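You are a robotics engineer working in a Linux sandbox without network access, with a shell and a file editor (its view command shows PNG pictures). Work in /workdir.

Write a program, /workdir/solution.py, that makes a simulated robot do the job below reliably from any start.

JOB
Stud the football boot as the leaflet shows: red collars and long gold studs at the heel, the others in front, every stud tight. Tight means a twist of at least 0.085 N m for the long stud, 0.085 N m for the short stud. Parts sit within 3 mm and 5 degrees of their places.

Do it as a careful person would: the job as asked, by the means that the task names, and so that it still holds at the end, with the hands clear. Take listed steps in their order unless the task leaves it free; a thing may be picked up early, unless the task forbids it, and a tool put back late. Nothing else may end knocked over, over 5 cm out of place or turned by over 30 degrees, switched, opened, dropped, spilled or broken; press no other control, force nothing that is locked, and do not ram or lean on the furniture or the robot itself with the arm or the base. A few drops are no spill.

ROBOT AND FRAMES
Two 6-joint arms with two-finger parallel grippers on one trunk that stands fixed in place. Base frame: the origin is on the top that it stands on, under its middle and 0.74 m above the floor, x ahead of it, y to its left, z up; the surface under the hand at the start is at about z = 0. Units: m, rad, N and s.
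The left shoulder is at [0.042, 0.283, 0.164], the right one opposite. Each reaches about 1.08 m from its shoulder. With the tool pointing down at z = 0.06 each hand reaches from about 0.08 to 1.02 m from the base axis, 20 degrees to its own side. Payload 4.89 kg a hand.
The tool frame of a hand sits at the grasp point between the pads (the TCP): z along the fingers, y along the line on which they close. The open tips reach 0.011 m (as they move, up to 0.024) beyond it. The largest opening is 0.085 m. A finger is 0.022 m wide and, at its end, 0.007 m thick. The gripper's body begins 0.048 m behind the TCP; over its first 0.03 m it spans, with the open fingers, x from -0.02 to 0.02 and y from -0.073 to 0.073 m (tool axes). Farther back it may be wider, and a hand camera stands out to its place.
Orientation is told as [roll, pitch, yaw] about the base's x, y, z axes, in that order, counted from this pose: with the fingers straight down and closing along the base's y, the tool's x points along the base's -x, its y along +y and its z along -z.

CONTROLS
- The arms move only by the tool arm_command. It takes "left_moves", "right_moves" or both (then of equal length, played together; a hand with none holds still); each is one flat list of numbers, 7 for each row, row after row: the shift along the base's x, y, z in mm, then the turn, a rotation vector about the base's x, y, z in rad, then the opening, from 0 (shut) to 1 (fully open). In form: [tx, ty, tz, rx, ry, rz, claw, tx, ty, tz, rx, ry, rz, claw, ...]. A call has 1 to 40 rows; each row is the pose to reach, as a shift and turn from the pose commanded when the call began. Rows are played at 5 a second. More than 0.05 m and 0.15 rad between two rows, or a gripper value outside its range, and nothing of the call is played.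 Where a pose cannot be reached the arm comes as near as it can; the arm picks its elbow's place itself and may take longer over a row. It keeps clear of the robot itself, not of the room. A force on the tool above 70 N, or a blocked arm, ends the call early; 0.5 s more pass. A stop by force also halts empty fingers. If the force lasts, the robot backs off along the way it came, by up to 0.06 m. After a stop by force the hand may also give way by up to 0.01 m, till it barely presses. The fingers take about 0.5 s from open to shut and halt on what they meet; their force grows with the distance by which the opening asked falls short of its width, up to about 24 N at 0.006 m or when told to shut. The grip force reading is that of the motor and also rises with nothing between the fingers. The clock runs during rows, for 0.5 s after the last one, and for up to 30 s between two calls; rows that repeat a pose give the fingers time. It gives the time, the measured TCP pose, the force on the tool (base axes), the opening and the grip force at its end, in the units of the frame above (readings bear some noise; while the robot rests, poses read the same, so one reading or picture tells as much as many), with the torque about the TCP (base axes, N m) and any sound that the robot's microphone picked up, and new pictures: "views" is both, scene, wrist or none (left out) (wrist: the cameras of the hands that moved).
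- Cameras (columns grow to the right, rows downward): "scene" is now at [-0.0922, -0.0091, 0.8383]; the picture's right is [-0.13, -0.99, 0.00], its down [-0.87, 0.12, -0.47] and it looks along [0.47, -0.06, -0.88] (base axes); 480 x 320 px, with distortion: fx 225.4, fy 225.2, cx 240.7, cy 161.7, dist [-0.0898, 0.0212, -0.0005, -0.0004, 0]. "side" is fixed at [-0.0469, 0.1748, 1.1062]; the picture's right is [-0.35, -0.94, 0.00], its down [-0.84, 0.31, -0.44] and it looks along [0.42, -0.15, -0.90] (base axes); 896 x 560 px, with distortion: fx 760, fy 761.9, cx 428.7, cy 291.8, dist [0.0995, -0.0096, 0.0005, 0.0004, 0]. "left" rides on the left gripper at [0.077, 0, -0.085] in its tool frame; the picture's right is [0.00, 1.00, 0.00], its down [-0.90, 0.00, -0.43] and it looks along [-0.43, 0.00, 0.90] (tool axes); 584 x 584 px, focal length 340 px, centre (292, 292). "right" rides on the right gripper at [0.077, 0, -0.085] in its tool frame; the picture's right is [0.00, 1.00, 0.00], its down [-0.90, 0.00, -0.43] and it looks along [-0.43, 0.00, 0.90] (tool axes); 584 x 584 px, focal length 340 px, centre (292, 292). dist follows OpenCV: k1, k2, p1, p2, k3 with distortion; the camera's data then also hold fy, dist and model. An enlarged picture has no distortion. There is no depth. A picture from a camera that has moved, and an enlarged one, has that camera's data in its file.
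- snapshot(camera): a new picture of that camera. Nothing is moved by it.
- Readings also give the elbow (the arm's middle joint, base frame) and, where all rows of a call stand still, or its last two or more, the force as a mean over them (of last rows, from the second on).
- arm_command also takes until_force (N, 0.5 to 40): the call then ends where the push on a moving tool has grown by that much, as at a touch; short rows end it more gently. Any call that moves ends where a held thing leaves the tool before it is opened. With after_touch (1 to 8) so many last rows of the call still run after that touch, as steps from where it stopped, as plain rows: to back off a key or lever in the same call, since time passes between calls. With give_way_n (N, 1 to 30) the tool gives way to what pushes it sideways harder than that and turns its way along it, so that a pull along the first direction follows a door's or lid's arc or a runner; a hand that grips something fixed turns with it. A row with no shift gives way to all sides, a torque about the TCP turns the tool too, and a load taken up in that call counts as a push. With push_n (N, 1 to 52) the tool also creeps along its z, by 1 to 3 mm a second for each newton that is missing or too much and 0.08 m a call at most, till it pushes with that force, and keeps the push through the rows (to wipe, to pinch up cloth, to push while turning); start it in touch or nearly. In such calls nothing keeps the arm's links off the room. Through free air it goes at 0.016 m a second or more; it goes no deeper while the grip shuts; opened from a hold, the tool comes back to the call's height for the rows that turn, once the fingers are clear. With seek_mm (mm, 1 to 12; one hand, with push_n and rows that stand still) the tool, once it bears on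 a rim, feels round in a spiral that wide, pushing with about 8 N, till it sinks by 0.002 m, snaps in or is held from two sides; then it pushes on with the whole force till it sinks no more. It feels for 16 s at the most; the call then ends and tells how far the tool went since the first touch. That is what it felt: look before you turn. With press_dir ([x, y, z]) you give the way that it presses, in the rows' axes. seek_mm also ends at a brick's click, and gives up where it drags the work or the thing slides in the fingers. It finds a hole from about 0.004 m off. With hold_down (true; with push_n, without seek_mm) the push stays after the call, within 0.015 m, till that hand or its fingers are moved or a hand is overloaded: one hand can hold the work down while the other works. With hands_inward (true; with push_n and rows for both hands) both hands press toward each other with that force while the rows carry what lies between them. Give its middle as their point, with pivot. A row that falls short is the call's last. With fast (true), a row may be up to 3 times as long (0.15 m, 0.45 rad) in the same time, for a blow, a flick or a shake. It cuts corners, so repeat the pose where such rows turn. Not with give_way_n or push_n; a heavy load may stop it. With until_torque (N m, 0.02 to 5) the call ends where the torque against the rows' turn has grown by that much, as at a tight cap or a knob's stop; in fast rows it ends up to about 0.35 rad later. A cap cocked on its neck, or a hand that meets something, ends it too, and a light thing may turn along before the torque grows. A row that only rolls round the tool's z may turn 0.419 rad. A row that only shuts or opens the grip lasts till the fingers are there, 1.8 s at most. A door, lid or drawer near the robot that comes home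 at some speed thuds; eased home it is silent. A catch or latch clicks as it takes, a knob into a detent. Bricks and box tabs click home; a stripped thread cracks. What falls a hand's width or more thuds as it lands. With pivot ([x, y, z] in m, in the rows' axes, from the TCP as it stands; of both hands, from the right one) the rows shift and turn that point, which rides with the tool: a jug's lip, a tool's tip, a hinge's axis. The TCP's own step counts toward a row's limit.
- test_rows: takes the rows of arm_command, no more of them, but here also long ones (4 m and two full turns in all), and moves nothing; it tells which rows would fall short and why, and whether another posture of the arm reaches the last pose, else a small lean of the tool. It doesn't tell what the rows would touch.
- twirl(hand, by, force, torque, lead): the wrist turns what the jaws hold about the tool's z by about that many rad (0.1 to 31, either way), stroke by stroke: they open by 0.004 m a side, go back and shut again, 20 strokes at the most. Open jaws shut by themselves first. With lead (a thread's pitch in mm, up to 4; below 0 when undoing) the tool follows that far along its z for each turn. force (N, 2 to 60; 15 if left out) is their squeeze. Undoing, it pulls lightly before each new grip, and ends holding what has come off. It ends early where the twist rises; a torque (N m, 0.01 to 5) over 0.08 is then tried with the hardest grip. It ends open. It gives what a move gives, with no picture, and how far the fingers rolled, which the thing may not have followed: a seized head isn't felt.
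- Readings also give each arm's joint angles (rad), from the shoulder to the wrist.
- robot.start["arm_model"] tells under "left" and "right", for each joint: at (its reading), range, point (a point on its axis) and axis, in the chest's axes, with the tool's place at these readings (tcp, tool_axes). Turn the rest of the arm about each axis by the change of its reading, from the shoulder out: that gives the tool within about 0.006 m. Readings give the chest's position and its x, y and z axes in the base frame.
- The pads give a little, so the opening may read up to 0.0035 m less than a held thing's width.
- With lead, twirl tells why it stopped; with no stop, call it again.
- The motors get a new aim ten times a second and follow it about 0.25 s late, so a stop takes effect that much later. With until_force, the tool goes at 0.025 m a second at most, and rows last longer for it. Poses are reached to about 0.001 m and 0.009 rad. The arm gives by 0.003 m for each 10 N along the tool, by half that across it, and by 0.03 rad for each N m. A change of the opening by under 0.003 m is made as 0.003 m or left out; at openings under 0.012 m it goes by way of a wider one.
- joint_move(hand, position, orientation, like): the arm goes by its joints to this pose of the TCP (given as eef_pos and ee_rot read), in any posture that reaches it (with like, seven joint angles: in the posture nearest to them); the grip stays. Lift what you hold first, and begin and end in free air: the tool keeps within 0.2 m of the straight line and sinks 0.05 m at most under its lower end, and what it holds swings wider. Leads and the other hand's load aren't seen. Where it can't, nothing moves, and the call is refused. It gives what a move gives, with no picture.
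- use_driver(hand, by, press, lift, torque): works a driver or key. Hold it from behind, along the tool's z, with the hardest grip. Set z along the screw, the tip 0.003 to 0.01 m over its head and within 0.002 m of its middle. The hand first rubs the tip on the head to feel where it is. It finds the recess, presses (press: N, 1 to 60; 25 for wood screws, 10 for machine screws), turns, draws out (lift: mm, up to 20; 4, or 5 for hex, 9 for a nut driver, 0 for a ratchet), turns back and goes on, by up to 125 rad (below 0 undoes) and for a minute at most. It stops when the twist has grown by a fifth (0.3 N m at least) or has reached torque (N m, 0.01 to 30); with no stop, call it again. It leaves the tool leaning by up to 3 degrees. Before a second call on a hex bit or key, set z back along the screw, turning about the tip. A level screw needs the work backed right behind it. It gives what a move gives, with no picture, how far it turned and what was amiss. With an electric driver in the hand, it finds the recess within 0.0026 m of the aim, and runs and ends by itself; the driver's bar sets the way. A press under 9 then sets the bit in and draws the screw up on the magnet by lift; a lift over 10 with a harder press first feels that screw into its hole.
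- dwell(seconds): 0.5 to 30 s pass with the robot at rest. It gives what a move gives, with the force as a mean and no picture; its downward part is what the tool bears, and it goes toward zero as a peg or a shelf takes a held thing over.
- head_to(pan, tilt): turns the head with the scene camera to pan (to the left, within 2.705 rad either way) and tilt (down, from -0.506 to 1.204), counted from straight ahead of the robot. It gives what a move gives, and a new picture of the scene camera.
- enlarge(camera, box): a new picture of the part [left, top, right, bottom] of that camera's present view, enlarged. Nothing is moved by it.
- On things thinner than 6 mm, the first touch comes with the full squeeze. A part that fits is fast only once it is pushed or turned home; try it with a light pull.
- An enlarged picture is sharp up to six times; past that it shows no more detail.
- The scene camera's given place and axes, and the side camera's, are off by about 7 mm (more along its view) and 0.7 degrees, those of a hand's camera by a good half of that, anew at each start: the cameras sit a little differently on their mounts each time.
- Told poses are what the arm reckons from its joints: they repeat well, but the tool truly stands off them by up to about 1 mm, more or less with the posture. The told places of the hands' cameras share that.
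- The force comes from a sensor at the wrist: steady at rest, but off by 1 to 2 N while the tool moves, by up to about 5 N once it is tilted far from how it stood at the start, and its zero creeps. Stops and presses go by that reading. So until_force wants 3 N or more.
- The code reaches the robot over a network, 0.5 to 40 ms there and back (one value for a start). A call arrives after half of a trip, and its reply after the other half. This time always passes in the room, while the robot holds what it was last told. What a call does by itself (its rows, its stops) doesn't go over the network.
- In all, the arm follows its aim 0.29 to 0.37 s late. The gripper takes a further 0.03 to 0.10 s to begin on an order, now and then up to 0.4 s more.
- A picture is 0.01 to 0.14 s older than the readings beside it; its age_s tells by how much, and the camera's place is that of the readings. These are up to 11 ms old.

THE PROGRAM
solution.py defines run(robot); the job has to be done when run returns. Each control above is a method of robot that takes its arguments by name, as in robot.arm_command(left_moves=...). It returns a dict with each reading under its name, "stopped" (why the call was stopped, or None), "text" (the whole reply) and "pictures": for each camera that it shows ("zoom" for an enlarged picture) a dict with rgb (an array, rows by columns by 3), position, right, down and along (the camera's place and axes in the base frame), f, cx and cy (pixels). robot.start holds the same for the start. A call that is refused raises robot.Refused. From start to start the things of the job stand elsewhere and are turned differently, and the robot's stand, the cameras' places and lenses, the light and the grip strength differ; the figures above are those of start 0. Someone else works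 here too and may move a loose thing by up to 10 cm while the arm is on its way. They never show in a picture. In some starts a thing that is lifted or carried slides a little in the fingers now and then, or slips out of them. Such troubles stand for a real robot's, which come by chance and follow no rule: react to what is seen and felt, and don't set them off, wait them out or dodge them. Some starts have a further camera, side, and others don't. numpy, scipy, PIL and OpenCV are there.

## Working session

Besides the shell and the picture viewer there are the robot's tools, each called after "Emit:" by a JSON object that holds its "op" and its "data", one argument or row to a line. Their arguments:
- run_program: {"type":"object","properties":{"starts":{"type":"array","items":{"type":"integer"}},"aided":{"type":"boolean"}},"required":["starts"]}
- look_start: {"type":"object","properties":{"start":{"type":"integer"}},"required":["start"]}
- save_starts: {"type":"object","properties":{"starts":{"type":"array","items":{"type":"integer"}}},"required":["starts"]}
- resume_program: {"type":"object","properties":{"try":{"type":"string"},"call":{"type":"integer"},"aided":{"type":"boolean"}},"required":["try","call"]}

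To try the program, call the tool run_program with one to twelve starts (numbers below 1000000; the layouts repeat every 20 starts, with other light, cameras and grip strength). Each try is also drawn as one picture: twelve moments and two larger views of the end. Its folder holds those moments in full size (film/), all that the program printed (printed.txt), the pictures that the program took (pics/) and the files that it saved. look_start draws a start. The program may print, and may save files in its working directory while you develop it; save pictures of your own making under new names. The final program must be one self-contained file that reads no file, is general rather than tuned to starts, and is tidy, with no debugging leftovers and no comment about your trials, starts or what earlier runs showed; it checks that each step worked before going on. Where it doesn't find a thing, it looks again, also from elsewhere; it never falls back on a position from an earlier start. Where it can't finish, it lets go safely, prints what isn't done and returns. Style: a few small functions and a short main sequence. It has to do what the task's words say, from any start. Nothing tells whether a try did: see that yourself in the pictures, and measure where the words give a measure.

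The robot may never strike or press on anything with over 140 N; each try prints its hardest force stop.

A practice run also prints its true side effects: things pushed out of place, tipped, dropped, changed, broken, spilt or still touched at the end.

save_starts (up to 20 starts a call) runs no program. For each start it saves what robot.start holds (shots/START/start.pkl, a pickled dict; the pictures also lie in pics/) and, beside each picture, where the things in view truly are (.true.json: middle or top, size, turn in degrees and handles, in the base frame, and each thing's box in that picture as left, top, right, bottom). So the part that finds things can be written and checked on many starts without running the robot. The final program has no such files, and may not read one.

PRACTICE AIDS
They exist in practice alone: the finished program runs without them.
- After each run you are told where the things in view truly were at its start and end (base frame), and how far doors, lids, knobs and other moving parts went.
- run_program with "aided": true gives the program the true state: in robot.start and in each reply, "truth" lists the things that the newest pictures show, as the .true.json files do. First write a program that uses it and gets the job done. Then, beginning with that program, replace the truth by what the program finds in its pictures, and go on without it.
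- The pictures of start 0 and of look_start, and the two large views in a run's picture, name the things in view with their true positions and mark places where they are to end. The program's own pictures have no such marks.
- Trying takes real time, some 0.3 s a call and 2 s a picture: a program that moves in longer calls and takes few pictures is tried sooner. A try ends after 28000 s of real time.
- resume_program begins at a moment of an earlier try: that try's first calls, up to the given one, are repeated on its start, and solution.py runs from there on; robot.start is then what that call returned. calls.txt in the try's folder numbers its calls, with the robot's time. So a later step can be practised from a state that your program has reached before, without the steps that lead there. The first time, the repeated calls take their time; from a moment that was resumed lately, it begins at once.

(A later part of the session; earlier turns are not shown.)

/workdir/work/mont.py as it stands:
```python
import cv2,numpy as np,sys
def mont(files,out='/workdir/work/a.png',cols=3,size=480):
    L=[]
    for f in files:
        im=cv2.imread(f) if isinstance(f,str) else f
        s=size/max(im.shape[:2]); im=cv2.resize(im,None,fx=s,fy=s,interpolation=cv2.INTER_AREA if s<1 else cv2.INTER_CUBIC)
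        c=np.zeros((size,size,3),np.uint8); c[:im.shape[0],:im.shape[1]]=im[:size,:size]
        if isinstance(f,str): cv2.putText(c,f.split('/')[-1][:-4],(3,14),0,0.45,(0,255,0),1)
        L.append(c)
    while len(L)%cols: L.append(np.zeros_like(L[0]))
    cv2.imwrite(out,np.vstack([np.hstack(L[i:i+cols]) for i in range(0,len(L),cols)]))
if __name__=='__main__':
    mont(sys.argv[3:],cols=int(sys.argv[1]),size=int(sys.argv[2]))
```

```bash
cd /workdir; cat work/core.py; echo ------; cat work/hand.py; echo ------; cat work/v3.py; echo -----; cat work/dev.py
```

```text
import cv2
import numpy as np
from scipy.ndimage import map_coordinates
from scipy.optimize import least_squares
from scipy.spatial.transform import Rotation as Rot

MM = 0.001
UP = np.array([0.0, 0.0, 1.0])
SOLE_Z = 165 * MM
SOCKETS = np.array([[-98.2, 21, 0], [-98.2, -21, 0], [30, 29, 0], [30, -29, 0], [85, 22, 0], [85, -22, 0]]) * MM
SOLE = np.array([(-137, 0), (-134, 11), (-128, 20.5), (-120, 27.5), (-104, 33), (-88, 35), (-48, 37), (-24, 39), (16, 44.5),
                 (48, 46), (64, 46), (80, 42), (104, 30.5), (124, 19), (132, 8.5), (136, -4), (132, -16), (120, -27),
                 (104, -35), (80, -44), (60, -46), (40, -44), (0, -37), (-32, -34), (-88, -34.5), (-104, -33),
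                 (-120, -27.5), (-128, -20.5), (-134, -11)]) * MM
STRIPES = [np.array([(-68, y - 2), (8, y - 2), (8, y + 2), (-68, y + 2)]) * MM for y in (-7, 7)]


def yawed(angle):
    return Rot.from_rotvec(angle * UP)


def ring(radius, z, corners=32):
    a = np.arange(corners) * 2 * np.pi / corners
    return np.c_[radius * np.cos(a), radius * np.sin(a), np.full(corners, z)] * MM


def place(points, pose):
    return Rot.from_rotvec(pose[3:]).apply(points) + pose[:3]


SOCKET = np.vstack([ring(4.97, 0), ring(4.97, 6)])
COLLAR = np.vstack([ring(10.48, 0), ring(10.48, 9)])
HEXTOP = ring(8.08, 8, 6)


class View:
    def __init__(self, picture, tcp=None, mount=None):
        self.picture, self.rgb, self.tcp = picture, picture['rgb'], tcp
        self.eye, self.axes = picture['position'], np.array([picture[k] for k in ('right', 'down', 'along')])
        if mount is not None:
            self.eye, self.axes = tcp + mount[:3] @ self.axes, Rot.from_rotvec(mount[3:]).as_matrix() @ self.axes

    def project(self, points):
        p = self.picture
        q = (points - self.eye) @ self.axes.T
        xy = q[..., :2] / np.maximum(q[..., 2:], 1e-3)
        if 'dist' in p:
            k1, k2, p1, p2, k3 = p['dist']
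            x, y = np.moveaxis(xy, -1, 0)
            r2 = x * x + y * y
            xy = xy * (1 + r2 * (k1 + r2 * (k2 + r2 * k3)))[..., None] + np.stack(
                [2 * p1 * x * y + p2 * (r2 + 2 * x * x), p1 * (r2 + 2 * y * y) + 2 * p2 * x * y], -1)
        return xy * (p['f'], p.get('fy', p['f'])) + (p['cx'] - 0.5, p['cy'] - 0.5)

    def scale(self, point):
        return self.picture['f'] / ((point - self.eye) @ self.axes[2])

    def plan(self, middle, half, step):
        """The level plane through middle as seen from above: image, mask of what is seen, and the pixels' places."""
        ticks = np.arange(-half, half + step / 2, step)
        grid = np.stack([*np.meshgrid(ticks, ticks), np.zeros((len(ticks),) * 2)], -1) + middle
        px = np.clip(self.project(grid), -9, 9999).astype(np.float32)
        seen = ((px >= 0) & (px <= np.array(self.rgb.shape[1::-1]) - 1)).all(-1)
        if self.tcp is not None:
            seen &= px[..., 1] < 350 + 0.25 * abs(px[..., 0] - 292)
        rgb = cv2.GaussianBlur(self.rgb, (0, 0), max(0.3, 0.4 * step * abs(self.scale(middle))))
        return cv2.remap(rgb, px, None, cv2.INTER_LINEAR), seen, grid


def tint(rgb, weights, ground):
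    return (rgb / (np.float32(ground) + 5)) @ np.float32(weights)


RED, YELLOW, SILVER = (1, -1, 0), (0, 1, -1), (-1, 0, 1)


def outline(view, shape, pose, count=72):
    """Points of a convex shape on its outline in the picture, and the outward normals there."""
    px = view.project(place(shape, pose))
    hull = cv2.convexHull(px.astype(np.float32), returnPoints=False).ravel()
    hull = np.r_[hull, hull[0]]
    sides = np.diff(px[hull], axis=0)
    run = np.r_[0, np.cumsum(np.linalg.norm(sides, axis=1))]
    at = (np.arange(count) + 0.5) / count * run[-1]
    points = np.stack([np.interp(at, run, c) for c in shape[hull].T], 1)
    normals = sides[np.searchsorted(run, at) - 1] @ [[0, -1], [1, 0]]
    return points, normals / np.linalg.norm(normals, axis=1, keepdims=True)


def fit(view, colour, shape, pose, free, search):
    pose, free = np.array(pose, float), list(free)
    per_mm = view.scale(pose[:3]) * MM
    sample = lambda im, px: map_coordinates(im, [px[..., 1], px[..., 0]], order=1, mode='nearest')
    points, normals = outline(view, shape, pose)
    px = view.project(place(points, pose))
    ground = [np.median(sample(view.rgb[..., c], px + 5 * per_mm * normals)) for c in range(3)]
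    image = cv2.GaussianBlur(tint(view.rgb, colour, ground), (0, 0), max(0.7, 0.12 * per_mm))
    reach = max(1.5, 0.5 * per_mm)
    ticks = np.arange(-search / MM * per_mm, search / MM * per_mm + 1e-6, reach / 2)
    shifts = np.stack(np.meshgrid(ticks, ticks), -1).reshape(-1, 1, 2)
    step = sample(image, px + shifts - reach * normals) - sample(image, px + shifts + reach * normals)
    edges, weight = px + shifts[np.clip(step, -0.05, 0.3).sum(1).argmax()], np.ones(len(px))
    for reach in (1.0, 0.7, 0.5, 0.4, 0.4, 0.4):
        def misses(values):
            pose[free] = values
            return ((view.project(place(points, pose)) - edges) * normals).sum(1) * weight / per_mm
        pose[free] = least_squares(misses, pose[free], loss='cauchy', f_scale=0.15 * reach / 0.4,
                                   x_scale=np.array([1, 1, 1, 100, 100, 100])[free] * MM).x
        points, normals = outline(view, shape, pose)
        px = view.project(place(points, pose))
        offsets = np.linspace(-1, 1, 41) * max(2.5, reach * per_mm)
        gap = max(0.7, 0.12 * per_mm)
        line = px[:, None] + offsets[:, None] * normals[:, None]
        drop = sample(image, line - gap * normals[:, None]) - sample(image, line + gap * normals[:, None])
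        best = offsets[drop.argmax(1)]
        edges, weight = px + best[:, None] * normals, np.clip(drop.max(1) / 0.06, 0.01, 1)
    return pose, np.mean((abs(best) < max(1.0, 0.25 * per_mm)) & (weight > 0.6))


def find_boot(view, middle=(0.3, 0.03), half=0.42, step=2.5 * MM):
    rgb, seen, grid = view.plan(np.r_[middle[:2], SOLE_Z], half, step)
    white = np.log(rgb.min(2).astype(np.float32) + 20)
    white[~seen] = white[seen].mean()
    size, best = int(0.15 / step), (-1, None)
    for yaw in np.radians(np.arange(0, 360, 3)):
        def drawn(*polygons):
            mask = np.zeros((2 * size + 1,) * 2, np.uint8)
            for p in polygons:
                p = yawed(yaw).apply(np.c_[p, np.zeros(len(p))])[:, :2] / step + size
                cv2.fillPoly(mask, [np.int32(p * 16)], 1, shift=4)
            return mask
        sole, stripes = drawn(SOLE), drawn(*STRIPES)
        area = cv2.dilate(sole, np.ones((7, 7), np.uint8))
        match = cv2.matchTemplate(white, np.float32(sole - stripes), cv2.TM_CCOEFF_NORMED, mask=np.float32(area))
        _, score, _, (u, v) = cv2.minMaxLoc(np.nan_to_num(match, nan=0, posinf=0, neginf=0))
        if score > best[0]:
            best = score, np.r_[grid[v + size, u + size], 0, 0, yaw]
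    return best
------

class Trouble(Exception):
    pass


class Hand:
    def __init__(self, robot, side):
        self.robot, self.side, self.out = robot, side, 1 if side == 'left' else -1
        self.shoulder = np.array(robot.start['arm_model'][side]['point'][0][:2])
        self.read(robot.start)
        self.first, self.first_rot = robot.snapshot(camera=side)['pictures'][side], self.rot
        camera = View(self.first)
        self.mount, self.opening = np.r_[camera.axes @ (camera.eye - self.pos), 0, 0, 0], self.width

    def read(self, reply):
        self.reply = reply
        self.pos, self.force = (np.array(reply[f'{self.side}_{k}']) for k in ('eef_pos', 'force'))
        self.rot, self.width = Rot.from_euler('xyz', reply[f'{self.side}_ee_rot']), reply[f'{self.side}_width']
        return reply

    def shift(self, by=(0, 0, 0), turn=(0, 0, 0), opening=None, step=0.04, rest=1, **options):
        self.opening = self.opening if opening is None else opening
        count = int(max(1, np.ceil(np.linalg.norm(by) / step), np.ceil(np.linalg.norm(turn) / 0.14)))
        parts = np.minimum(np.arange(1, count + rest + 1) / count, 1)
        rows = np.c_[np.outer(parts, np.r_[np.array(by) / MM, turn]), np.full(len(parts), min(1, self.opening / 0.085))]
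        return self.read(self.robot.arm_command(**{f'{self.side}_moves': rows.ravel().tolist()}, **options))

    def turn_to(self, rot):
        return (rot * self.rot.inv()).as_rotvec()

    def go(self, pos=None, rot=None, **options):
        pos, rot = self.pos if pos is None else pos, self.rot if rot is None else rot
        self.shift(pos - self.pos, self.turn_to(rot), **options)
        return np.linalg.norm(pos - self.pos) < 3 * MM and np.linalg.norm(self.turn_to(rot)) < 0.03

    def reaches(self, *poses):
        rows = np.ravel([np.r_[(pos - self.pos) / MM, self.turn_to(rot), 0.3] for pos, rot in poses])
        return 'fall short' not in self.robot.test_rows(**{f'{self.side}_moves': rows.tolist()})['text']

    def look(self):
        return View(self.robot.snapshot(camera=self.side)['pictures'][self.side], self.pos, self.mount)

    def zoom(self, point, half=0.02):
        turn = self.rot * self.first_rot.inv()
        aim = View({**self.first, **{k: turn.apply(self.first[k]) for k in ('right', 'down', 'along')}}, self.pos, self.mount)
        side = np.clip(half * aim.scale(point), 49, 290)
        middle = np.clip(aim.project(point), side, 583 - side)
        box = np.r_[middle - side, middle + side].astype(int).tolist()
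        return View(self.robot.enlarge(camera=self.side, box=box)['pictures']['zoom'], self.pos, self.mount)


def upright(point, yaw=0.0):
    return np.r_[point, 0, 0, yaw]


def calibrate(hand, boot):
    seen = []
    for along, height, roll in ((0.0, 0.29, 0.0), (0.055, 0.225, 1.3), (-0.08, 0.225, -1.3), (0.055, 0.225, -1.3), (-0.06, 0.25, 1.3), (0.03, 0.24, 0)):
        hand.go(np.r_[place([along, 0, 0], boot)[:2], height], yawed(roll), rest=2)
        view = hand.look()
        if not seen:
            score, boot = find_boot(view, boot, 0.25)
            print('   boot', round(score, 2), boot)
        for k, socket in enumerate(place(SOCKETS, boot)):
            if np.all(abs(view.project(socket) - (292, 210)) < (260, 180)):
                pose, support = fit(view, YELLOW, SOCKET, upright(socket), (0, 1), 0.010)
                if support > 0.4:
                    seen.append((view, k, view.project(pose[:3] + 3 * MM * UP)))
    def misses(x):
        sockets = place(SOCKETS, np.r_[x[6:8], SOLE_Z + 3 * MM, 0, 0, x[8]])
        return np.concatenate([View(v.picture, v.tcp, x[:6]).project(sockets[k]) - px for v, k, px in seen])
    best = least_squares(misses, np.r_[hand.mount, boot[[0, 1, 5]]], loss='soft_l1', f_scale=0.3, x_scale=MM)
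    hand.mount = best.x[:6]
    print('calib', hand.side, len(seen), (best.x * 1000).round(2), np.median(abs(best.fun)).round(2), np.abs(best.fun).max().round(2))
    return np.r_[best.x[6:8], SOLE_Z, 0, 0, best.x[8]]
------

from collections import namedtuple
Kind = namedtuple('Kind', 'name side colour shape rest width')
def dome(top): return np.vstack([ring(6.8, 8), ring(5.9, top - 3), ring(4.5, top - 1), ring(2, top)])
REDC = Kind('red collar', 'left', RED, COLLAR, 9 * MM, 21 * MM)
YELC = Kind('yellow collar', 'left', YELLOW, COLLAR, 9 * MM, 21 * MM)
LONG = Kind('long stud', 'right', YELLOW, np.vstack([ring(8.08, 0, 6), HEXTOP, dome(17)]), 20 * MM, 14 * MM)
SHORT = Kind('short stud', 'right', SILVER, np.vstack([HEXTOP, dome(13)]), 20 * MM, 14 * MM)
TIP = 0.0235
HIGH = 0.26
GAP = 0.010

def candidates(view, kind, middle):
    step = MM
    rgb, seen, grid = view.plan(np.r_[middle[:2], kind.rest + 8 * MM], 0.22, step)
    ground = cv2.medianBlur(rgb, 45)
    t = np.clip(tint(rgb, kind.colour, ground), -0.1, 0.5) * seen
    r = kind.width / 2 / step
    d = np.hypot(*np.mgrid[-20:21, -20:21])
    inside = (d < r) & (d > (5 if kind.width > 0.02 else -1)); outside = (d > r + 4) & (d < r + 9)
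    score = cv2.filter2D(t, -1, inside / inside.sum()) - 2 * cv2.filter2D(abs(t), -1, outside / outside.sum())
    out = []
    for _ in range(8):
        _, s, _, (u, v) = cv2.minMaxLoc(score)
        out.append((s, grid[v, u] - 8 * MM * UP)); cv2.circle(score, (u, v), 15, -9, -1)
    return out

def measure(hand, kind, point, search):
    view = hand.zoom(point + 6 * MM * UP, 0.022)
    if kind.width > 0.02:
        return fit(view, kind.colour, kind.shape, upright(point), (0, 1), search)
    return max((fit(view, kind.colour, kind.shape, upright(point, a), (0, 1, 5), search) for a in (0, 0.35, 0.7)), key=lambda f: f[1])

BODY = np.vstack([ring(41, z, 16) for z in (100, 130, 160)] + [np.array([(x, y, z) for x, ys, zs in ((-98, (-18, 18), (88, 115)), (59, (-16, 16), (85, 120)), (-16, (-68, 68), (40, 75)), (16, (-68, 68), (40, 75))) for y in ys for z in zs]) * MM])

def clearance(boot, tcp, rot):
    local = Rot.from_rotvec(boot[3:]).inv().apply(rot.apply(BODY) + tcp - boot[:3])
    return min(-cv2.pointPolygonTest(np.float32(SOLE), tuple(p[:2]), True) for p in local)

def leaning(yaw, lean): return yawed(yaw) * Rot.from_euler('y', lean)

def grip_pose(point, yaw, lean):
    rot, ahead = leaning(yaw, lean), np.clip(25 * lean, -6, 6) * MM
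    return point + rot.apply([-ahead, 0, TIP]) + (11 * MM - abs(ahead)) * abs(np.sin(lean)) * UP, rot

def plan_grip(hand, boot, pose, kind):
    yaws = np.radians(np.arange(-120, 121, 15)) if kind.width > 0.02 else (pose[5] + np.pi / 6) % (np.pi / 3) - np.pi / 6 + np.pi / 3 * np.arange(-2, 3)
    options = []
    for yaw in yaws:
        for lean in np.arange(-0.48, 0.5, 0.08):
            tcp, rot = grip_pose(pose[:3], yaw, lean)
            if np.linalg.norm((tcp + rot.apply(0.242 * UP))[:2] - hand.shoulder) > 0.25 - 0.1 * abs(lean):
                options.append((abs(yaw) + 10 * abs(lean) + 500 * max(0, 0.015 - clearance(boot, tcp, rot)), yaw, lean))
    for n, (c, yaw, lean) in enumerate(sorted(options)[:40]):
        tcp, rot = grip_pose(pose[:3], yaw, lean)
        if hand.reaches((np.r_[tcp[:2], HIGH], rot), (tcp - 0.008 * UP, rot)):
            print('   grip', n, round(c, 2), round(yaw, 2), round(lean, 2), round(clearance(boot, tcp, rot), 3))
            return yaw, lean
    raise Trouble('no grip')

def holds(hand, kind): return abs(hand.width - kind.width) < 0.003

def pick(hand, kind, boot):
    middle = np.array([0.33, boot[1] + hand.out * 0.25, 0.30])
    hand.go(middle, yawed(0), opening=0.085)
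    hand.tag = 'survey ' + kind.name
    found = candidates(hand.look(), kind, middle - (0.04, 0, 0))
    print('   cands', [(round(s, 2), p[:2].round(3).tolist()) for s, p in found[:4]])
    for s, point in found[:3]:
        if s < 0.2: raise Trouble('none seen')
        hand.tag = 'far ' + kind.name
        pose, support = measure(hand, kind, point, 0.004); print('   far', pose, round(support, 2))
        if support > 0.45: break
    else: raise Trouble('none confirmed')
    yaw, lean = plan_grip(hand, boot, pose, kind)
    tcp, rot = grip_pose(pose[:3], yaw, lean)
    hand.go(np.r_[tcp[:2], HIGH], rot, opening=kind.width + GAP)
    hand.go(tcp + rot.apply(0.05 * UP))
    hand.tag = 'near ' + kind.name
    pose, support = measure(hand, kind, pose[:3], 0.004); print('   near', pose, round(support, 2))
    if support < 0.5: raise Trouble('gone')
    tcp, rot = grip_pose(pose[:3], yaw, lean)
    hand.go(tcp + 0.02 * UP, rot)
    hand.shift(-0.027 * UP, until_force=3); print('   touch', (hand.pos - tcp) / MM)
    if (hand.pos - tcp)[2] > 0.004: raise Trouble('touched early')
    hand.shift(1.2 * MM * UP); hand.shift(opening=0)
    held = hand.rot.inv().apply(pose[:3] - hand.pos); held[1] = 0
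    print('   gripped', hand.width, held / MM, hand.reply[hand.side + '_finger_force'])
    if not holds(hand, kind): raise Trouble(f'missed {hand.width}')
    hand.shift(0.02 * UP, step=0.01)
    if not holds(hand, kind): raise Trouble(f'lost at once {hand.width} {hand.pos}')
    hand.go(np.r_[hand.pos[:2], HIGH])
    if not holds(hand, kind): raise Trouble(f'lost in lift {hand.width} {hand.pos}')
    return held, yaw, lean

def locate(hand, boot):
    hand.go(np.r_[boot[:2], 0.36] + (0.02, 0, 0), yawed(0))
    hand.tag = 'locate'
    score, new = find_boot(hand.look(), boot, 0.3); print('   locate', round(score, 2), new - boot)
    if score < 0.42: raise Trouble('boot not seen')
    if np.linalg.norm(new[:2] - boot[:2]) > 0.006 or abs((new[5] - boot[5] + np.pi) % (2 * np.pi) - np.pi) > 0.06:
        print('   BOOT MOVED'); boot[:] = new

def put(hand, kind, boot, k, held, yaw, lean):
    collar = kind.width > 0.02
    roll = 0 if collar else 2.1
    hand.go(np.r_[boot[:2], HIGH])
    if not holds(hand, kind): raise Trouble(f'lost over {hand.width} {hand.pos}')
    for again in range(2):
        socket = place(SOCKETS, boot)[k]
        for yaw in roll / 2 + np.array([0, 0.5, -0.5, 1, -1]):
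            at = lambda yaw, height: (socket + leaning(yaw, lean).apply(height * UP - held), leaning(yaw, lean))
            if hand.reaches(at(yaw, 0.05), *[at(yaw - r, 0) for r in np.linspace(0, roll, 4)]): break
        else: raise Trouble('socket out of reach')
        hand.go(*at(yaw, 0.055))
        rot = leaning(yaw, lean)
        hand.tag = 'held ' + kind.name; hand.zoom(hand.pos + hand.rot.apply(held) + 6 * MM * UP); hand.inhand(kind, held)
        if not holds(hand, kind): raise Trouble(f'lost on the way {hand.width} {hand.pos}')
        hand.tag = 'target ' + kind.name
        if collar: pose, support = fit(hand.zoom(socket), YELLOW, SOCKET, upright(socket), (0, 1), 0.008)
        else: pose, support = fit(hand.zoom(socket), RED if k < 2 else YELLOW, COLLAR, upright(socket), (0, 1), 0.008)
        print('   target', round(yaw, 2), (pose[:3] - socket) / MM, round(support, 2), hand.width)
        if support > 0.5: break
        hand.go(np.r_[hand.pos[:2], HIGH]); locate(hand, boot)
    else: raise Trouble('no target')
    height = lambda: (hand.pos + hand.rot.apply(held) - pose[:3]) / MM
    hand.go(pose[:3] + (0.016 if collar else 0.024) * UP - rot.apply(held), rot)
    hand.shift(-0.02 * UP, until_force=3); print('   down', height(), hand.width)
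    if not holds(hand, kind): raise Trouble(f'lost going down {hand.width} {hand.pos}')
    if collar:
        if height()[2] > 3:
            hand.shift(push_n=6, seek_mm=4, press_dir=[0, 0, -1]); print('   seek', height())
        hand.shift(opening=kind.width + GAP)
    else:
        hand.shift(turn=-roll * UP, push_n=5, press_dir=[0, 0, -1], pivot=hand.rot.apply(held).tolist()); print('   roll', height(), hand.force)
        before = height()[2]
        hand.shift(0.005 * UP, until_force=3, step=0.001); print('   pull', height())
        if height()[2] > before + 2: raise Trouble('thread not caught')
        hand.shift(opening=kind.width + GAP)
        turned, yaw = 0, yaw - roll
        for _ in range(5):
            hand.go(pose[:3] + (12.8 + 1.5 - turned * 0.8 / 2 / np.pi) * MM * UP + TIP * UP, yawed(yaw))
            r = hand.read(hand.robot.twirl(hand=hand.side, by=4 * np.pi, force=15, torque=0.12, lead=0.8))
            turned += r['fingers rolled']; yaw = hand.rot.as_euler('ZYX')[0]
            print('   twirl', (hand.pos - pose[:3]) / MM, r.get('fingers rolled'), r['strokes'], r['stopped'], hand.rot.as_euler('ZYX'), hand.reply[hand.side + '_torque'])
            if r['stopped']: break
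        print('   turned', turned)
        if 'torque asked' not in (r['stopped'] or ''): print('   TROUBLE not tight')
    hand.shift(0.05 * UP, opening=kind.width + GAP)
    hand.tag = 'done ' + kind.name; hand.zoom(socket + 0.008 * UP)
    print('   done', [(t['name'], ((np.array(t['centre']) - pose[:3]) / MM).round(1).tolist(), t['tilt']) for t in hand.truth if np.linalg.norm(np.array(t['centre']) - socket) < 0.03 and 'tilt' in t])
    hand.go(np.r_[hand.pos[:2], HIGH])

def park(hand):
    hand.go(np.r_[hand.pos[:2], max(0.3, hand.pos[2])])
    hand.go(np.array([0.34, 0.35 * hand.out, 0.33]), yawed(0))
    hand.go(np.array([0.25, 0.9 * hand.out, 0.40]))

def run(robot):
    hands = {s: Hand(robot, s) for s in ('left', 'right')}
    _, boot = find_boot(View(robot.start['pictures']['scene']))
    for h in hands.values(): park(h)
    for s in ('right', 'left'):
        hands[s].tag = 'calib'
        hands[s].go(np.array([0.34, 0.35 * hands[s].out, 0.33]))
        boot = calibrate(hands[s], boot); park(hands[s])
    for kind, sockets in ((REDC, (0, 1)), (LONG, (0, 1)), (YELC, (2, 3, 4, 5)), (SHORT, (2, 3, 4, 5))):
        hand = hands[kind.side]
        for k in sockets:
            for attempt in range(3):
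                print(kind.name, k, 't', hand.reply['t'], 'call', robot.n)
                try:
                    put(hand, kind, boot, k, *pick(hand, kind, boot))
                    break
                except Trouble as why:
                    print('   TROUBLE', kind.name, why)
                    hand.go(np.r_[hand.pos[:2], max(HIGH, hand.pos[2])])
                    if holds(hand, kind): return
        park(hand)
-----


# ---- development harness ----
import pickle as _pickle, time as _time, inspect as _inspect, builtins as _b
np.set_printoptions(suppress=True, linewidth=200, precision=4)
_LOG = []
def _inhand(h, kind, held):
    p = h.pos + h.rot.apply(held)
    T = [t for t in h.truth if t['name'].split()[0] == kind.name.split()[0] and np.linalg.norm(np.array(t['centre']) - p) < 0.03]
    _b.print('   inhand', [(h.rot.inv().apply(np.array(t['centre']) - p).round(4) * 1000).tolist() + [t['tilt']] for t in T], h.width)
Hand.inhand = _inhand
class _Spy:
    def __init__(s, robot):
        s._r, s.start, s.Refused, s.n, s.truth, s.fixed = robot, robot.start, robot.Refused, 0, [], {}
    def __getattr__(s, name):
        def call(**kw):
            s.n += 1
            r = getattr(s._r, name)(**kw)
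            fr = _inspect.stack(0)
            who = [f.function for f in fr[1:7]]
            h = next((f.frame.f_locals['self'] for f in fr[1:4] if isinstance(f.frame.f_locals.get('self'), Hand)), None)
            if r.get('pictures'):
                s.truth = r.get('truth', [])
                for t in s.truth:
                    if t['name'] in ('football boot', 'boot leaflet', 'stud board', 'collar board'):
                        now = np.r_[t.get('centre', t.get('top')), t['yaw'] / 1000]
                        if np.abs(now - s.fixed.setdefault(t['name'], now)).max() > 0.0025:
                            _b.print('   ** call', s.n, t['name'], 'moved by', (now - s.fixed[t['name']]) * 1000); s.fixed[t['name']] = now
            if h is not None: h.truth = s.truth
            if name != 'test_rows':
              _LOG.append(dict(n=s.n, call=name, who=who, kw={k: v for k, v in kw.items() if not k.endswith('moves')}, tag=getattr(h, 'tag', None),
                             side=getattr(h, 'side', None), pos=getattr(h, 'pos', None), rot=h.rot.as_rotvec() if hasattr(h, 'rot') else None,
                             mount=getattr(h, 'mount', None), reply={k: v for k, v in r.items() if k not in ('pictures',)}))
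              if r.get('stopped') and 'as much as was asked' not in r['stopped'] and name != 'twirl': _b.print('   !! call', s.n, who[:4], r['stopped'][:200])
              snd = [l[:200] for l in r['text'].split('\n') if 'sound' in l or 'heard' in l or 'out of reach' in l]
              if snd: _b.print('   !! call', s.n, who[:4], snd)
            return r
        return call
_run = run
def run(robot):
    t0 = _time.time()
    out = open('out.txt', 'w')
    import sys
    keep, sys.stdout = sys.stdout, out
    try:
        _run(_Spy(robot))
    except Exception:
        import traceback; traceback.print_exc(file=out); traceback.print_exc(file=keep)
    finally:
        sys.stdout = keep; out.close()
        _pickle.dump(_LOG, open('log.pkl', 'wb')); _b.print('real time', round(_time.time() - t0))
        _b.print(''.join(l for l in open('out.txt') if any(w in l for w in ('TROUBLE', '**', 'NOT DONE')))[:700])
```

```bash
cd /workdir; ls; ls work; ls runs | tail -30; cat work/lg.py; cat work/t.py
```

```text
pics
runs
shots
solution.py
start0
work
a.png
b.png
ba1.py
base.py
c004.pkl
core.py
dev.py
e1.py
hand.py
layouts.pkl
lg.py
m2.py
mont.py
ov.py
scenes0.png
scenes1.png
sole.png
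t.py
t1.py
t2.py
t3.py
t4.py
v1.py
v2.py
v3.py
015_start14
015_start16
015_start19
015_start2
015_start3
015_start4
015_start5
015_start6
015_start9
016_start4
017_start21
017_start27
017_start28
017_start32
017_start33
017_start37
018_start24
018_start25
018_start39
018_start41
018_start47
018_start48
018_start52
018_start53
018_start55
018_start57
018_start58
018_start63
019_start24
020_start24
import sys,pickle,json,glob,os; sys.path.insert(0,'/workdir/work')
import numpy as np, cv2
from mont import mont
np.set_printoptions(suppress=True, linewidth=200, precision=4)
def rundir(n):
    n=n if isinstance(n,tuple) else (n,'*')
    return glob.glob(f'/workdir/runs/{int(n[0]):03d}_start{n[1]}')[0]
def runs(n): return sorted((n,int(d.split('start')[1])) for d in glob.glob(f'/workdir/runs/{int(n):03d}_start*'))
def log(n):
    L=pickle.load(open(rundir(n)+'/log.pkl','rb'))
    F=sorted((f for f in glob.glob(rundir(n)+'/pics/*.png') if not os.path.basename(f).startswith('000')),key=lambda f:int(os.path.basename(f).split('_')[0]))
    P=[e for e in L if e['call'] in('snapshot','enlarge','head_to')]
    for e,f in zip(P[::-1],F[::-1]): e['file']=f
    return L
def pic(e):
    f=e['file']
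    p={k:(np.array(v) if isinstance(v,list) else v) for k,v in json.load(open(f[:-4]+'.json')).items()}
    p['rgb']=cv2.imread(f)[:,:,::-1].copy(); p['file']=f; return p
def shots(n,tag=''): return [e for e in log(n) if e['call'] in('snapshot','enlarge') and (tag in (e['tag'] or '') or tag in ' '.join(e['who']))]
def run(robot):
    h=Hand(robot,'right')
    def yaw():
        T=robot.snapshot(camera='right')['truth']
        return [t['yaw'] for t in T if t['name']=='football boot' or (t['name']=='long stud' and t['centre'][2]>0.1)]
    r=h.read(robot.twirl(hand='right',by=2*np.pi,force=15,lead=0.8)); print(r['fingers rolled'],r['stopped'],h.rot.as_euler('ZYX'),yaw())
    h.opening=0.022
    h.go(None,yawed(h.rot.as_euler('ZYX')[0]+np.pi))
    h.shift(opening=0); h.shift(turn=-1.3*UP); 
    for i in range(30):
        a=h.shift(turn=-0.06*UP,rest=0)['right_torque'][2]
        b=[h.read(robot.dwell(seconds=0.5))['right_torque'][2] for _ in range(3)]
        print(round(np.degrees(h.rot.as_euler('ZYX')[0]),1),a,b,h.width,h.force,yaw(),[l for l in h.reply['text'].split('\n') if 'heard' in l])
        if h.width>0.0155: break
```

View /workdir/start0/pics/000_side.png

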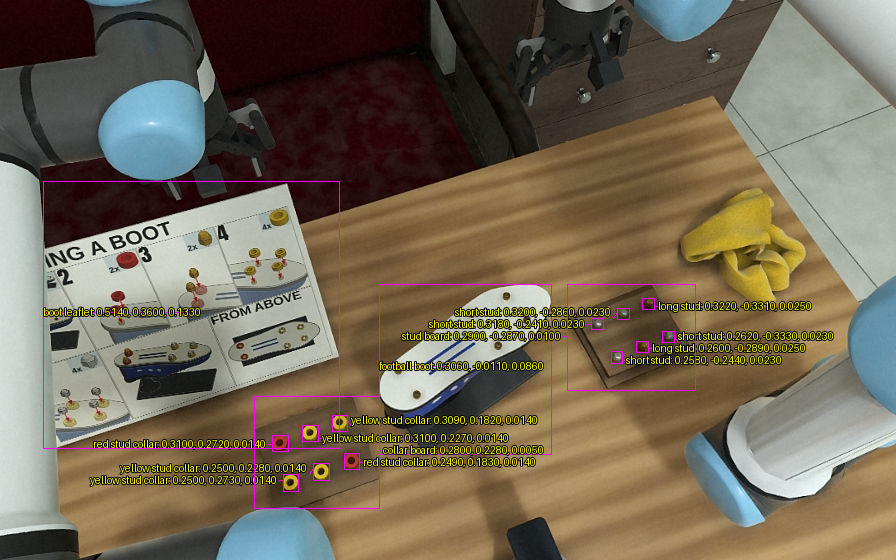

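```bash
cd /workdir; head -c 7000 runs/018_start24/out.txt; ls runs/018_start24; grep -h "calib\|boot" runs/018_*/out.txt | head -60
```

```text
   boot 0.78 [0.275  0.1275 0.165  0.     0.     4.9742]
calib right 26 [   1.97  -30.55 -112.3    -5.02   -5.84    3.75  275.29  132.09 4990.89] 0.62 1.7
   boot 0.73 [0.2753 0.1346 0.165  0.     0.     5.0265]
calib left 25 [  -1.31  -30.63 -119.57   -1.85    6.7     0.92  275.06  131.71 4991.74] 0.57 2.24
red collar 0 t 84.0 call 40
   cands [(0.44, [0.255, 0.335]), (0.41, [0.312, 0.441]), (0.07, [0.467, 0.498]), (0.05, [0.469, 0.334])]
   far [0.2547 0.3338 0.009  0.     0.     0.    ] 0.89
   grip 3 3.72 0.52 0.32 0.028
   near [0.2546 0.3349 0.009  0.     0.     0.    ] 0.86
   touch [ 0.9754  0.5142 -0.6673]
   gripped 0.0208 [  5.3246   0.     -25.6135] 40.2
   inhand [[-1.4, -0.4, 4.8999999999999995, 0]] 0.0208
   target 0.0 [ 0.5517 -0.0564  0.    ] 0.83 0.0208
   down [-0.3958 -0.2306  0.0088] 0.0208
   done [('red stud collar', [0.3, 0.2, 5.0], 0)]
red collar 1 t 108.9 call 67
   cands [(0.4, [0.312, 0.44]), (0.09, [0.466, 0.498]), (0.05, [0.498, 0.342]), (0.05, [0.435, 0.562])]
   far [0.3113 0.4403 0.009  0.     0.     0.    ] 0.93
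   grip 0 0.0 0.0 0.0 0.118
   near [0.3114 0.4405 0.009  0.     0.     0.    ] 1.0
   touch [ 0.0611  0.1632 -0.9   ]
   gripped 0.0204 [ -0.2078   0.     -23.6003] 40.0
   inhand [[-0.2, 0.2, 5.1000000000000005, 0]] 0.0204
   target 0.0 [ 0.3846 -0.1351  0.    ] 0.99 0.0204
   down [0.5594 0.7758 5.8994] 0.0204
   !! call 88 ['shift', 'put', 'run', 'run'] stopped in row 2 (left hand): it sank and bears again, or is held from two sides; the commanded pose is now the measured one
   seek [0.1233 0.7055 0.0024]
   done [('red stud collar', [0.8, 0.8, 5.0], 0)]
long stud 0 t 51.6 call 95
   cands [(0.41, [0.31, -0.163]), (0.4, [0.256, -0.111]), (0.09, [0.372, -0.282]), (0.04, [0.343, -0.338])]
   far [ 0.3106 -0.1632  0.02    0.      0.     -0.1143] 0.81
   grip 0 0.11 -0.11 0.0 0.094
   near [ 0.311  -0.1643  0.02    0.      0.      0.9219] 0.99
   touch [-0.2876  0.1972  0.3   ]
   gripped 0.014 [  0.3937   0.     -24.6989] 40.0
   inhand [[-0.1, 0.6, 5.0, 0]] 0.014
   target 1.05 [ 0.5689 -0.1577  0.    ] 0.97 0.014
   down [-0.0171  0.2499 13.2019] 0.014
   roll [-0.2548  0.3003 12.8   ] [ 0.2 -1.   5. ]
   pull [-0.2425  0.2789 12.8003]
   twirl [ 0.1639  0.1647 34.7   ] 12.566 5 None [-1.061  0.002  0.005] [0.07, -0.01, -0.03]
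   twirl [ 0.1639  0.3647 34.5   ] 12.566 5 None [-1.065  0.011  0.005] [-0.02, -0.02, -0.04]
   twirl [-0.1361  0.8647 33.3   ] 8.133 5 the twist at the wrist rose to the torque asked for [ 1.166  0.008 -0.005] [0.02, 0.04, -0.02]
   turned 33.265
   done [('red stud collar', [-0.7, 0.3, 4.0], 0), ('long stud', [-0.7, 0.3, 13.0], 0)]
long stud 1 t 310.3 call 127
   cands [(0.4, [0.256, -0.111]), (0.07, [0.371, -0.282]), (0.03, [0.343, -0.338]), (0.03, [0.273, -0.338])]
   far [ 0.2562 -0.1113  0.02    0.      0.     -0.123 ] 1.0
   grip 0 0.12 -0.12 0.0 0.049
   near [ 0.257  -0.1122  0.02    0.      0.     -0.1268] 0.97
   touch [-0.1539 -0.2789  0.5   ]
   gripped 0.014 [  0.0199   0.     -24.9015] 40.4
   inhand [[0.5, -0.1, 4.8, 0]] 0.014
   target 1.05 [-0.0508  0.7666  0.    ] 0.99 0.014
   down [ 0.3466 -0.4945 13.0988] 0.014
   roll [ 0.3544 -0.1032 12.7987] [ 0.2 -1.3  5.4]
   pull [ 0.3579 -0.1588 12.7988]
   twirl [-0.0444 -0.0791 35.4   ] 12.566 5 None [-1.056  0.     0.004] [0.08, 0.02, -0.02]
   twirl [-0.3444  0.1209 33.9   ] 12.566 5 None [-1.058  0.009  0.005] [0.06, 0.09, -0.01]
   twirl [-0.6444  0.0209 33.5   ] 8.133 5 the twist at the wrist rose to the torque asked for [ 1.182 -0.007  0.   ] [0.09, 0.05, -0.03]
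   turned 33.265
   done [('red stud collar', [-0.7, -0.1, 4.0], 0), ('long stud', [-0.7, -1.1, 13.0], 0)]
yellow collar 2 t 141.4 call 162
   cands [(0.44, [0.255, 0.379]), (0.43, [0.255, 0.424]), (0.42, [0.302, 0.372]), (0.41, [0.316, 0.333])]
   far [0.2546 0.3788 0.009  0.     0.     0.    ] 0.99
   grip 3 2.4 0.0 0.24 0.047
   near [0.2548 0.3798 0.009  0.     0.     0.    ] 0.94
   touch [ 0.9569 -0.2521 -0.5412]
   gripped 0.0208 [  5.3856   0.     -25.344 ] 39.7
   inhand [[-1.2, 0.0, 4.7, 0]] 0.0208
   target 0.0 [-0.4472  0.7772  0.    ] 0.92 0.0208
   down [-0.7476 -0.2949  5.5993] 0.0208
   !! call 186 ['shift', 'put', 'run', 'run'] stopped in row 2 (left hand): it sank and bears again, or is held from two sides; the commanded pose is now the measured one
   seek [-0.3477 -0.2442 -0.5007]
   done [('yellow stud collar', [-0.8, -0.6, 5.0], 0)]
yellow collar 3 t 512.4 call 190
   cands [(0.43, [0.255, 0.424]), (0.42, [0.301, 0.373]), (0.41, [0.316, 0.335]), (0.21, [0.466, 0.502])]
   far [0.2546 0.4247 0.009  0.     0.     0.    ] 0.85
   grip 0 2.4 0.0 0.24 0.093
   near [0.2549 0.4248 0.009  0.     0.     0.    ] 0.94
   touch [ 0.9692  0.5491 -0.4412]
   gripped 0.0208 [  5.5952   0.     -25.3951] 39.4
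   inhand [[-1.6, 0.0, 4.7, 1]] 0.0208
   target 0.0 [-0.4662  0.5405  0.    ] 0.92 0.0208
   down [ 0.7368 -0.4675 -0.3977] 0.0208
   done [('yellow stud collar', [1.0, -0.4, 5.0], 0)]
yellow collar 4 t 535.5 call 214
   cands [(0.43, [0.3, 0.373]), (0.42, [0.316, 0.334]), (0.2, [0.466, 0.502]), (0.12, [0.466, 0.414])]
   far [0.3011 0.3721 0.009  0.     0.     0.    ] 0.81
   grip 0 0.8 0.0 0.08 0.052
   near [0.3004 0.3728 0.009  0.     0.     0.    ] 0.99
   touch [-0.1217 -0.8138 -0.7039]
   gripped 0.0208 [  2.2931   0.     -24.3946] 39.9
   inhand [[-0.4, 0.3, 4.7, 1]] 0.0208
   target 0.0 [-0.3674  0.7051  0.    ] 0.94 0.0208
   down [-0.2361  0.8979  5.6991] 0.0208
   !! call 235 ['shift', 'put', 'run', 'run'] stopped in row 2 (left hand): it sank and bears again, or is held from two sides; the commanded pose is now the measured one
   seek [ 0.0129  0.3736 -0.2004]
   done [('yellow stud collar', [0.7, 0.2, 5.0], 0)]
yellow collar 5 t 561.1 call 239
   cands [(0.42, [0.315, 0.334]), (0.2, [0.466, 0.502]), (0.13, [0.465, 0.413]), (0.1, [0.442, 0.557])]
   far [0.3148 0.3338 0.009  0.     0.     0.    ] 0.93
   grip 0 0.0 0.0 0.0 0.031
   near [0.3144 0.3349 0.009  0.     0.     0.    ] 1.0
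   touch [ 0.4086 -0.0831 -0.8   ]
   gripped 0.0208 [ -0.085    0.     -23.8002] 40.5
   inhand [[0.0, -0.3, 4.6, 1]] 0.0208
   target 0.0 [-0.312   0.8612  0.    ] 0.97 0.0208
   down [ 0.0275  0.0196 -0.3001] 0.0208
   done [('yellow stud collar', [-0.0, 0.2, 5.0], 0)]
short stud 2 t 485.6 call 266
   cands [(0.36, [0.321, -0.074]), (0.34, [0.261, -0.066]), (0.28, [0.316, -0.119]), (0.27, [0.249, -0.156])]
   far [ 0.3216 -0.074   0.02    0.      0.     -0.122 ] 1.0
   grip 0 0.93 0.93 0.0 0.028
   near [ 0.3224 -0.0749  0.02    0.      0.     -0.1245] 1.0
   touch [0.4768 0.2109 0.2   ]
   gripped 0.0136 [ -0.2446   0.     -24.7996] 40.0
   inhand [[-0.5, 0.3, 2.8, 1]] 0.0136
   target 1.05 [-0.7499  0.6435  0.    ] 0.97 0.0136
   down [ 0.7154  0.3374 13.1007] 0.0136
   roll [ 0.5036  0.0606 12.4999] [-0.2 -4.6  5.4]
   pull [ 0.5157 -0.061  12.5997]
   twirl [ 0.4445 -0.4119 36.3   ] 12.566 5 None [-1.053  0.     0.014] [0.1, -0.01, -0.03]
   twirl [ 0.8445 -0.calls.txt
film
film.png
log.pkl
out.txt
pics
printed.txt
solution.py
   boot 0.78 [0.275  0.1275 0.165  0.     0.     4.9742]
calib right 26 [   1.97  -30.55 -112.3    -5.02   -5.84    3.75  275.29  132.09 4990.89] 0.62 1.7
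   boot 0.73 [0.2753 0.1346 0.165  0.     0.     5.0265]
calib left 25 [  -1.31  -30.63 -119.57   -1.85    6.7     0.92  275.06  131.71 4991.74] 0.57 2.24
   boot 0.7 [0.205  0.035  0.165  0.     0.     4.0317]
calib right 25 [  -3.59  -30.5  -110.16  -12.33    2.46    3.35  208.32   33.39 4061.1 ] 0.38 1.62
   boot 0.69 [0.2083 0.0284 0.165  0.     0.     4.0841]
calib left 26 [   2.24  -35.96 -110.6     6.16    1.83   -2.36  208.21   33.47 4054.79] 0.3 1.18
   boot 0.79 [ 0.25   -0.0725  0.165   0.      0.      1.885 ]
calib right 18 [  -2.42  -36.55 -118.86   10.22    3.06   -4.22  248.61  -75.25 1859.1 ] 0.4 2.54
   boot 0.75 [ 0.2486 -0.0778  0.165   0.      0.      1.885 ]
calib left 24 [   2.63  -32.2  -113.93   -7.22    0.34   -3.68  248.04  -75.34 1855.69] 0.6 1.91
   boot 0.71 [0.3575 0.0875 0.165  0.     0.     4.8695]
calib right 24 [   0.08  -35.93 -119.13    5.67   -6.24    0.56  353.2    92.83 4849.59] 0.28 2.32
   boot 0.66 [0.3532 0.0978 0.165  0.     0.     4.8695]
calib left 25 [  -0.91  -35.15 -100.73   -2.74   -3.29   -7.48  351.64   93.06 4850.67] 0.13 0.66
   boot 0.62 [0.355 0.095 0.165 0.    0.    0.   ]
calib right 26 [  -1.49  -33.14 -108.05   -3.56    8.61   -0.79  357.09   89.65  -23.89] 0.26 1.37
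   boot 0.61 [0.3571 0.0897 0.165  0.     0.     6.2308]
calib left 25 [   0.6   -32.23 -118.25   -5.06   -1.82   -5.08  357.44   89.84 6259.92] 0.49 1.72
   boot 0.67 [0.3075 0.0075 0.165  0.     0.     2.9322]
calib right 22 [   2.17  -33.02 -112.68    0.53    9.21   -9.7   308.35    9.32 2916.15] 0.76 18.94
   boot 0.63 [0.3058 0.0043 0.165  0.     0.     2.9322]
calib left 27 [   6.01  -31.97 -106.22   -6.91    3.23    0.69  307.6     9.08 2918.55] 0.24 0.82
   boot 0.77 [0.31   0.0125 0.165  0.     0.     4.9218]
calib right 26 [  -5.12  -35.54 -113.76   -9.22   -2.28    6.61  305.53    7.95 4950.36] 0.45 1.83
   boot 0.74 [0.3005 0.0079 0.165  0.     0.     4.9218]
calib left 25 [  -0.86  -27.81 -103.98   -8.02    0.14   -2.14  305.58    7.26 4944.82] 0.26 0.95
   boot 0.68 [ 0.315  -0.0475  0.165   0.      0.      0.5236]
calib right 26 [  -1.3   -30.16 -107.53   -3.03    1.96  -13.69  320.01  -47.26  523.19] 0.37 1.22
   boot 0.67 [ 0.32   -0.0498  0.165   0.      0.      0.5236]
calib left 26 [   2.32  -37.17 -105.03    0.73    0.14   -0.05  319.36  -46.87  523.95] 0.38 1.51
   boot 0.78 [0.3025 0.005  0.165  0.     0.     5.0789]
calib right 27 [   0.4   -33.11 -107.45   -4.04    6.61   -2.42  300.61    3.69 5060.89] 0.38 1.78
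   boot 0.76 [ 0.3056 -0.0013  0.165   0.      0.      5.0789]
calib left 26 [  -0.89  -35.99 -116.33    0.03   -9.01   -0.77  301.38    3.9  5063.35] 0.4 1.26
   boot 0.56 [ 0.2475 -0.02    0.165   0.      0.      3.0892]
calib right 26 [   3.28  -30.63 -107.76    4.56    7.99    0.45  253.88  -19.26 3107.37] 0.34 1.72
   boot 0.57 [ 0.2489 -0.0193  0.165   0.      0.      3.0892]
calib left 23 [  -0.09  -29.86 -112.39   -0.42    1.25   -0.69  253.75  -19.15 3104.68] 0.6 2.04
   boot 0.73 [ 0.2825 -0.03    0.165   0.      0.      0.6283]
calib right 26 [  -1.38  -32.57 -116.37   -1.61   -1.8    -2.56  278.86  -33.37  627.89] 0.48 1.59
   boot 0.69 [ 0.2839 -0.0334  0.165   0.      0.      0.6283]
calib left 26 [   1.94  -35.27 -116.88    1.93    4.89   -4.63  279.27  -33.5   625.12] 0.38 1.96
   boot 0.67 [0.2875 0.015  0.165  0.     0.     2.7227]
calib right 27 [  -5.    -37.23 -111.68    3.88    3.97    3.45  287.19    8.19 2743.66] 0.32 1.11
   boot 0.66 [0.2847 0.0107 0.165  0.     0.     2.7227]
calib left 27 [  -0.58  -35.17 -111.66    1.48   -1.9    -7.04  287.47    9.36 2743.51] 0.43 1.32
```

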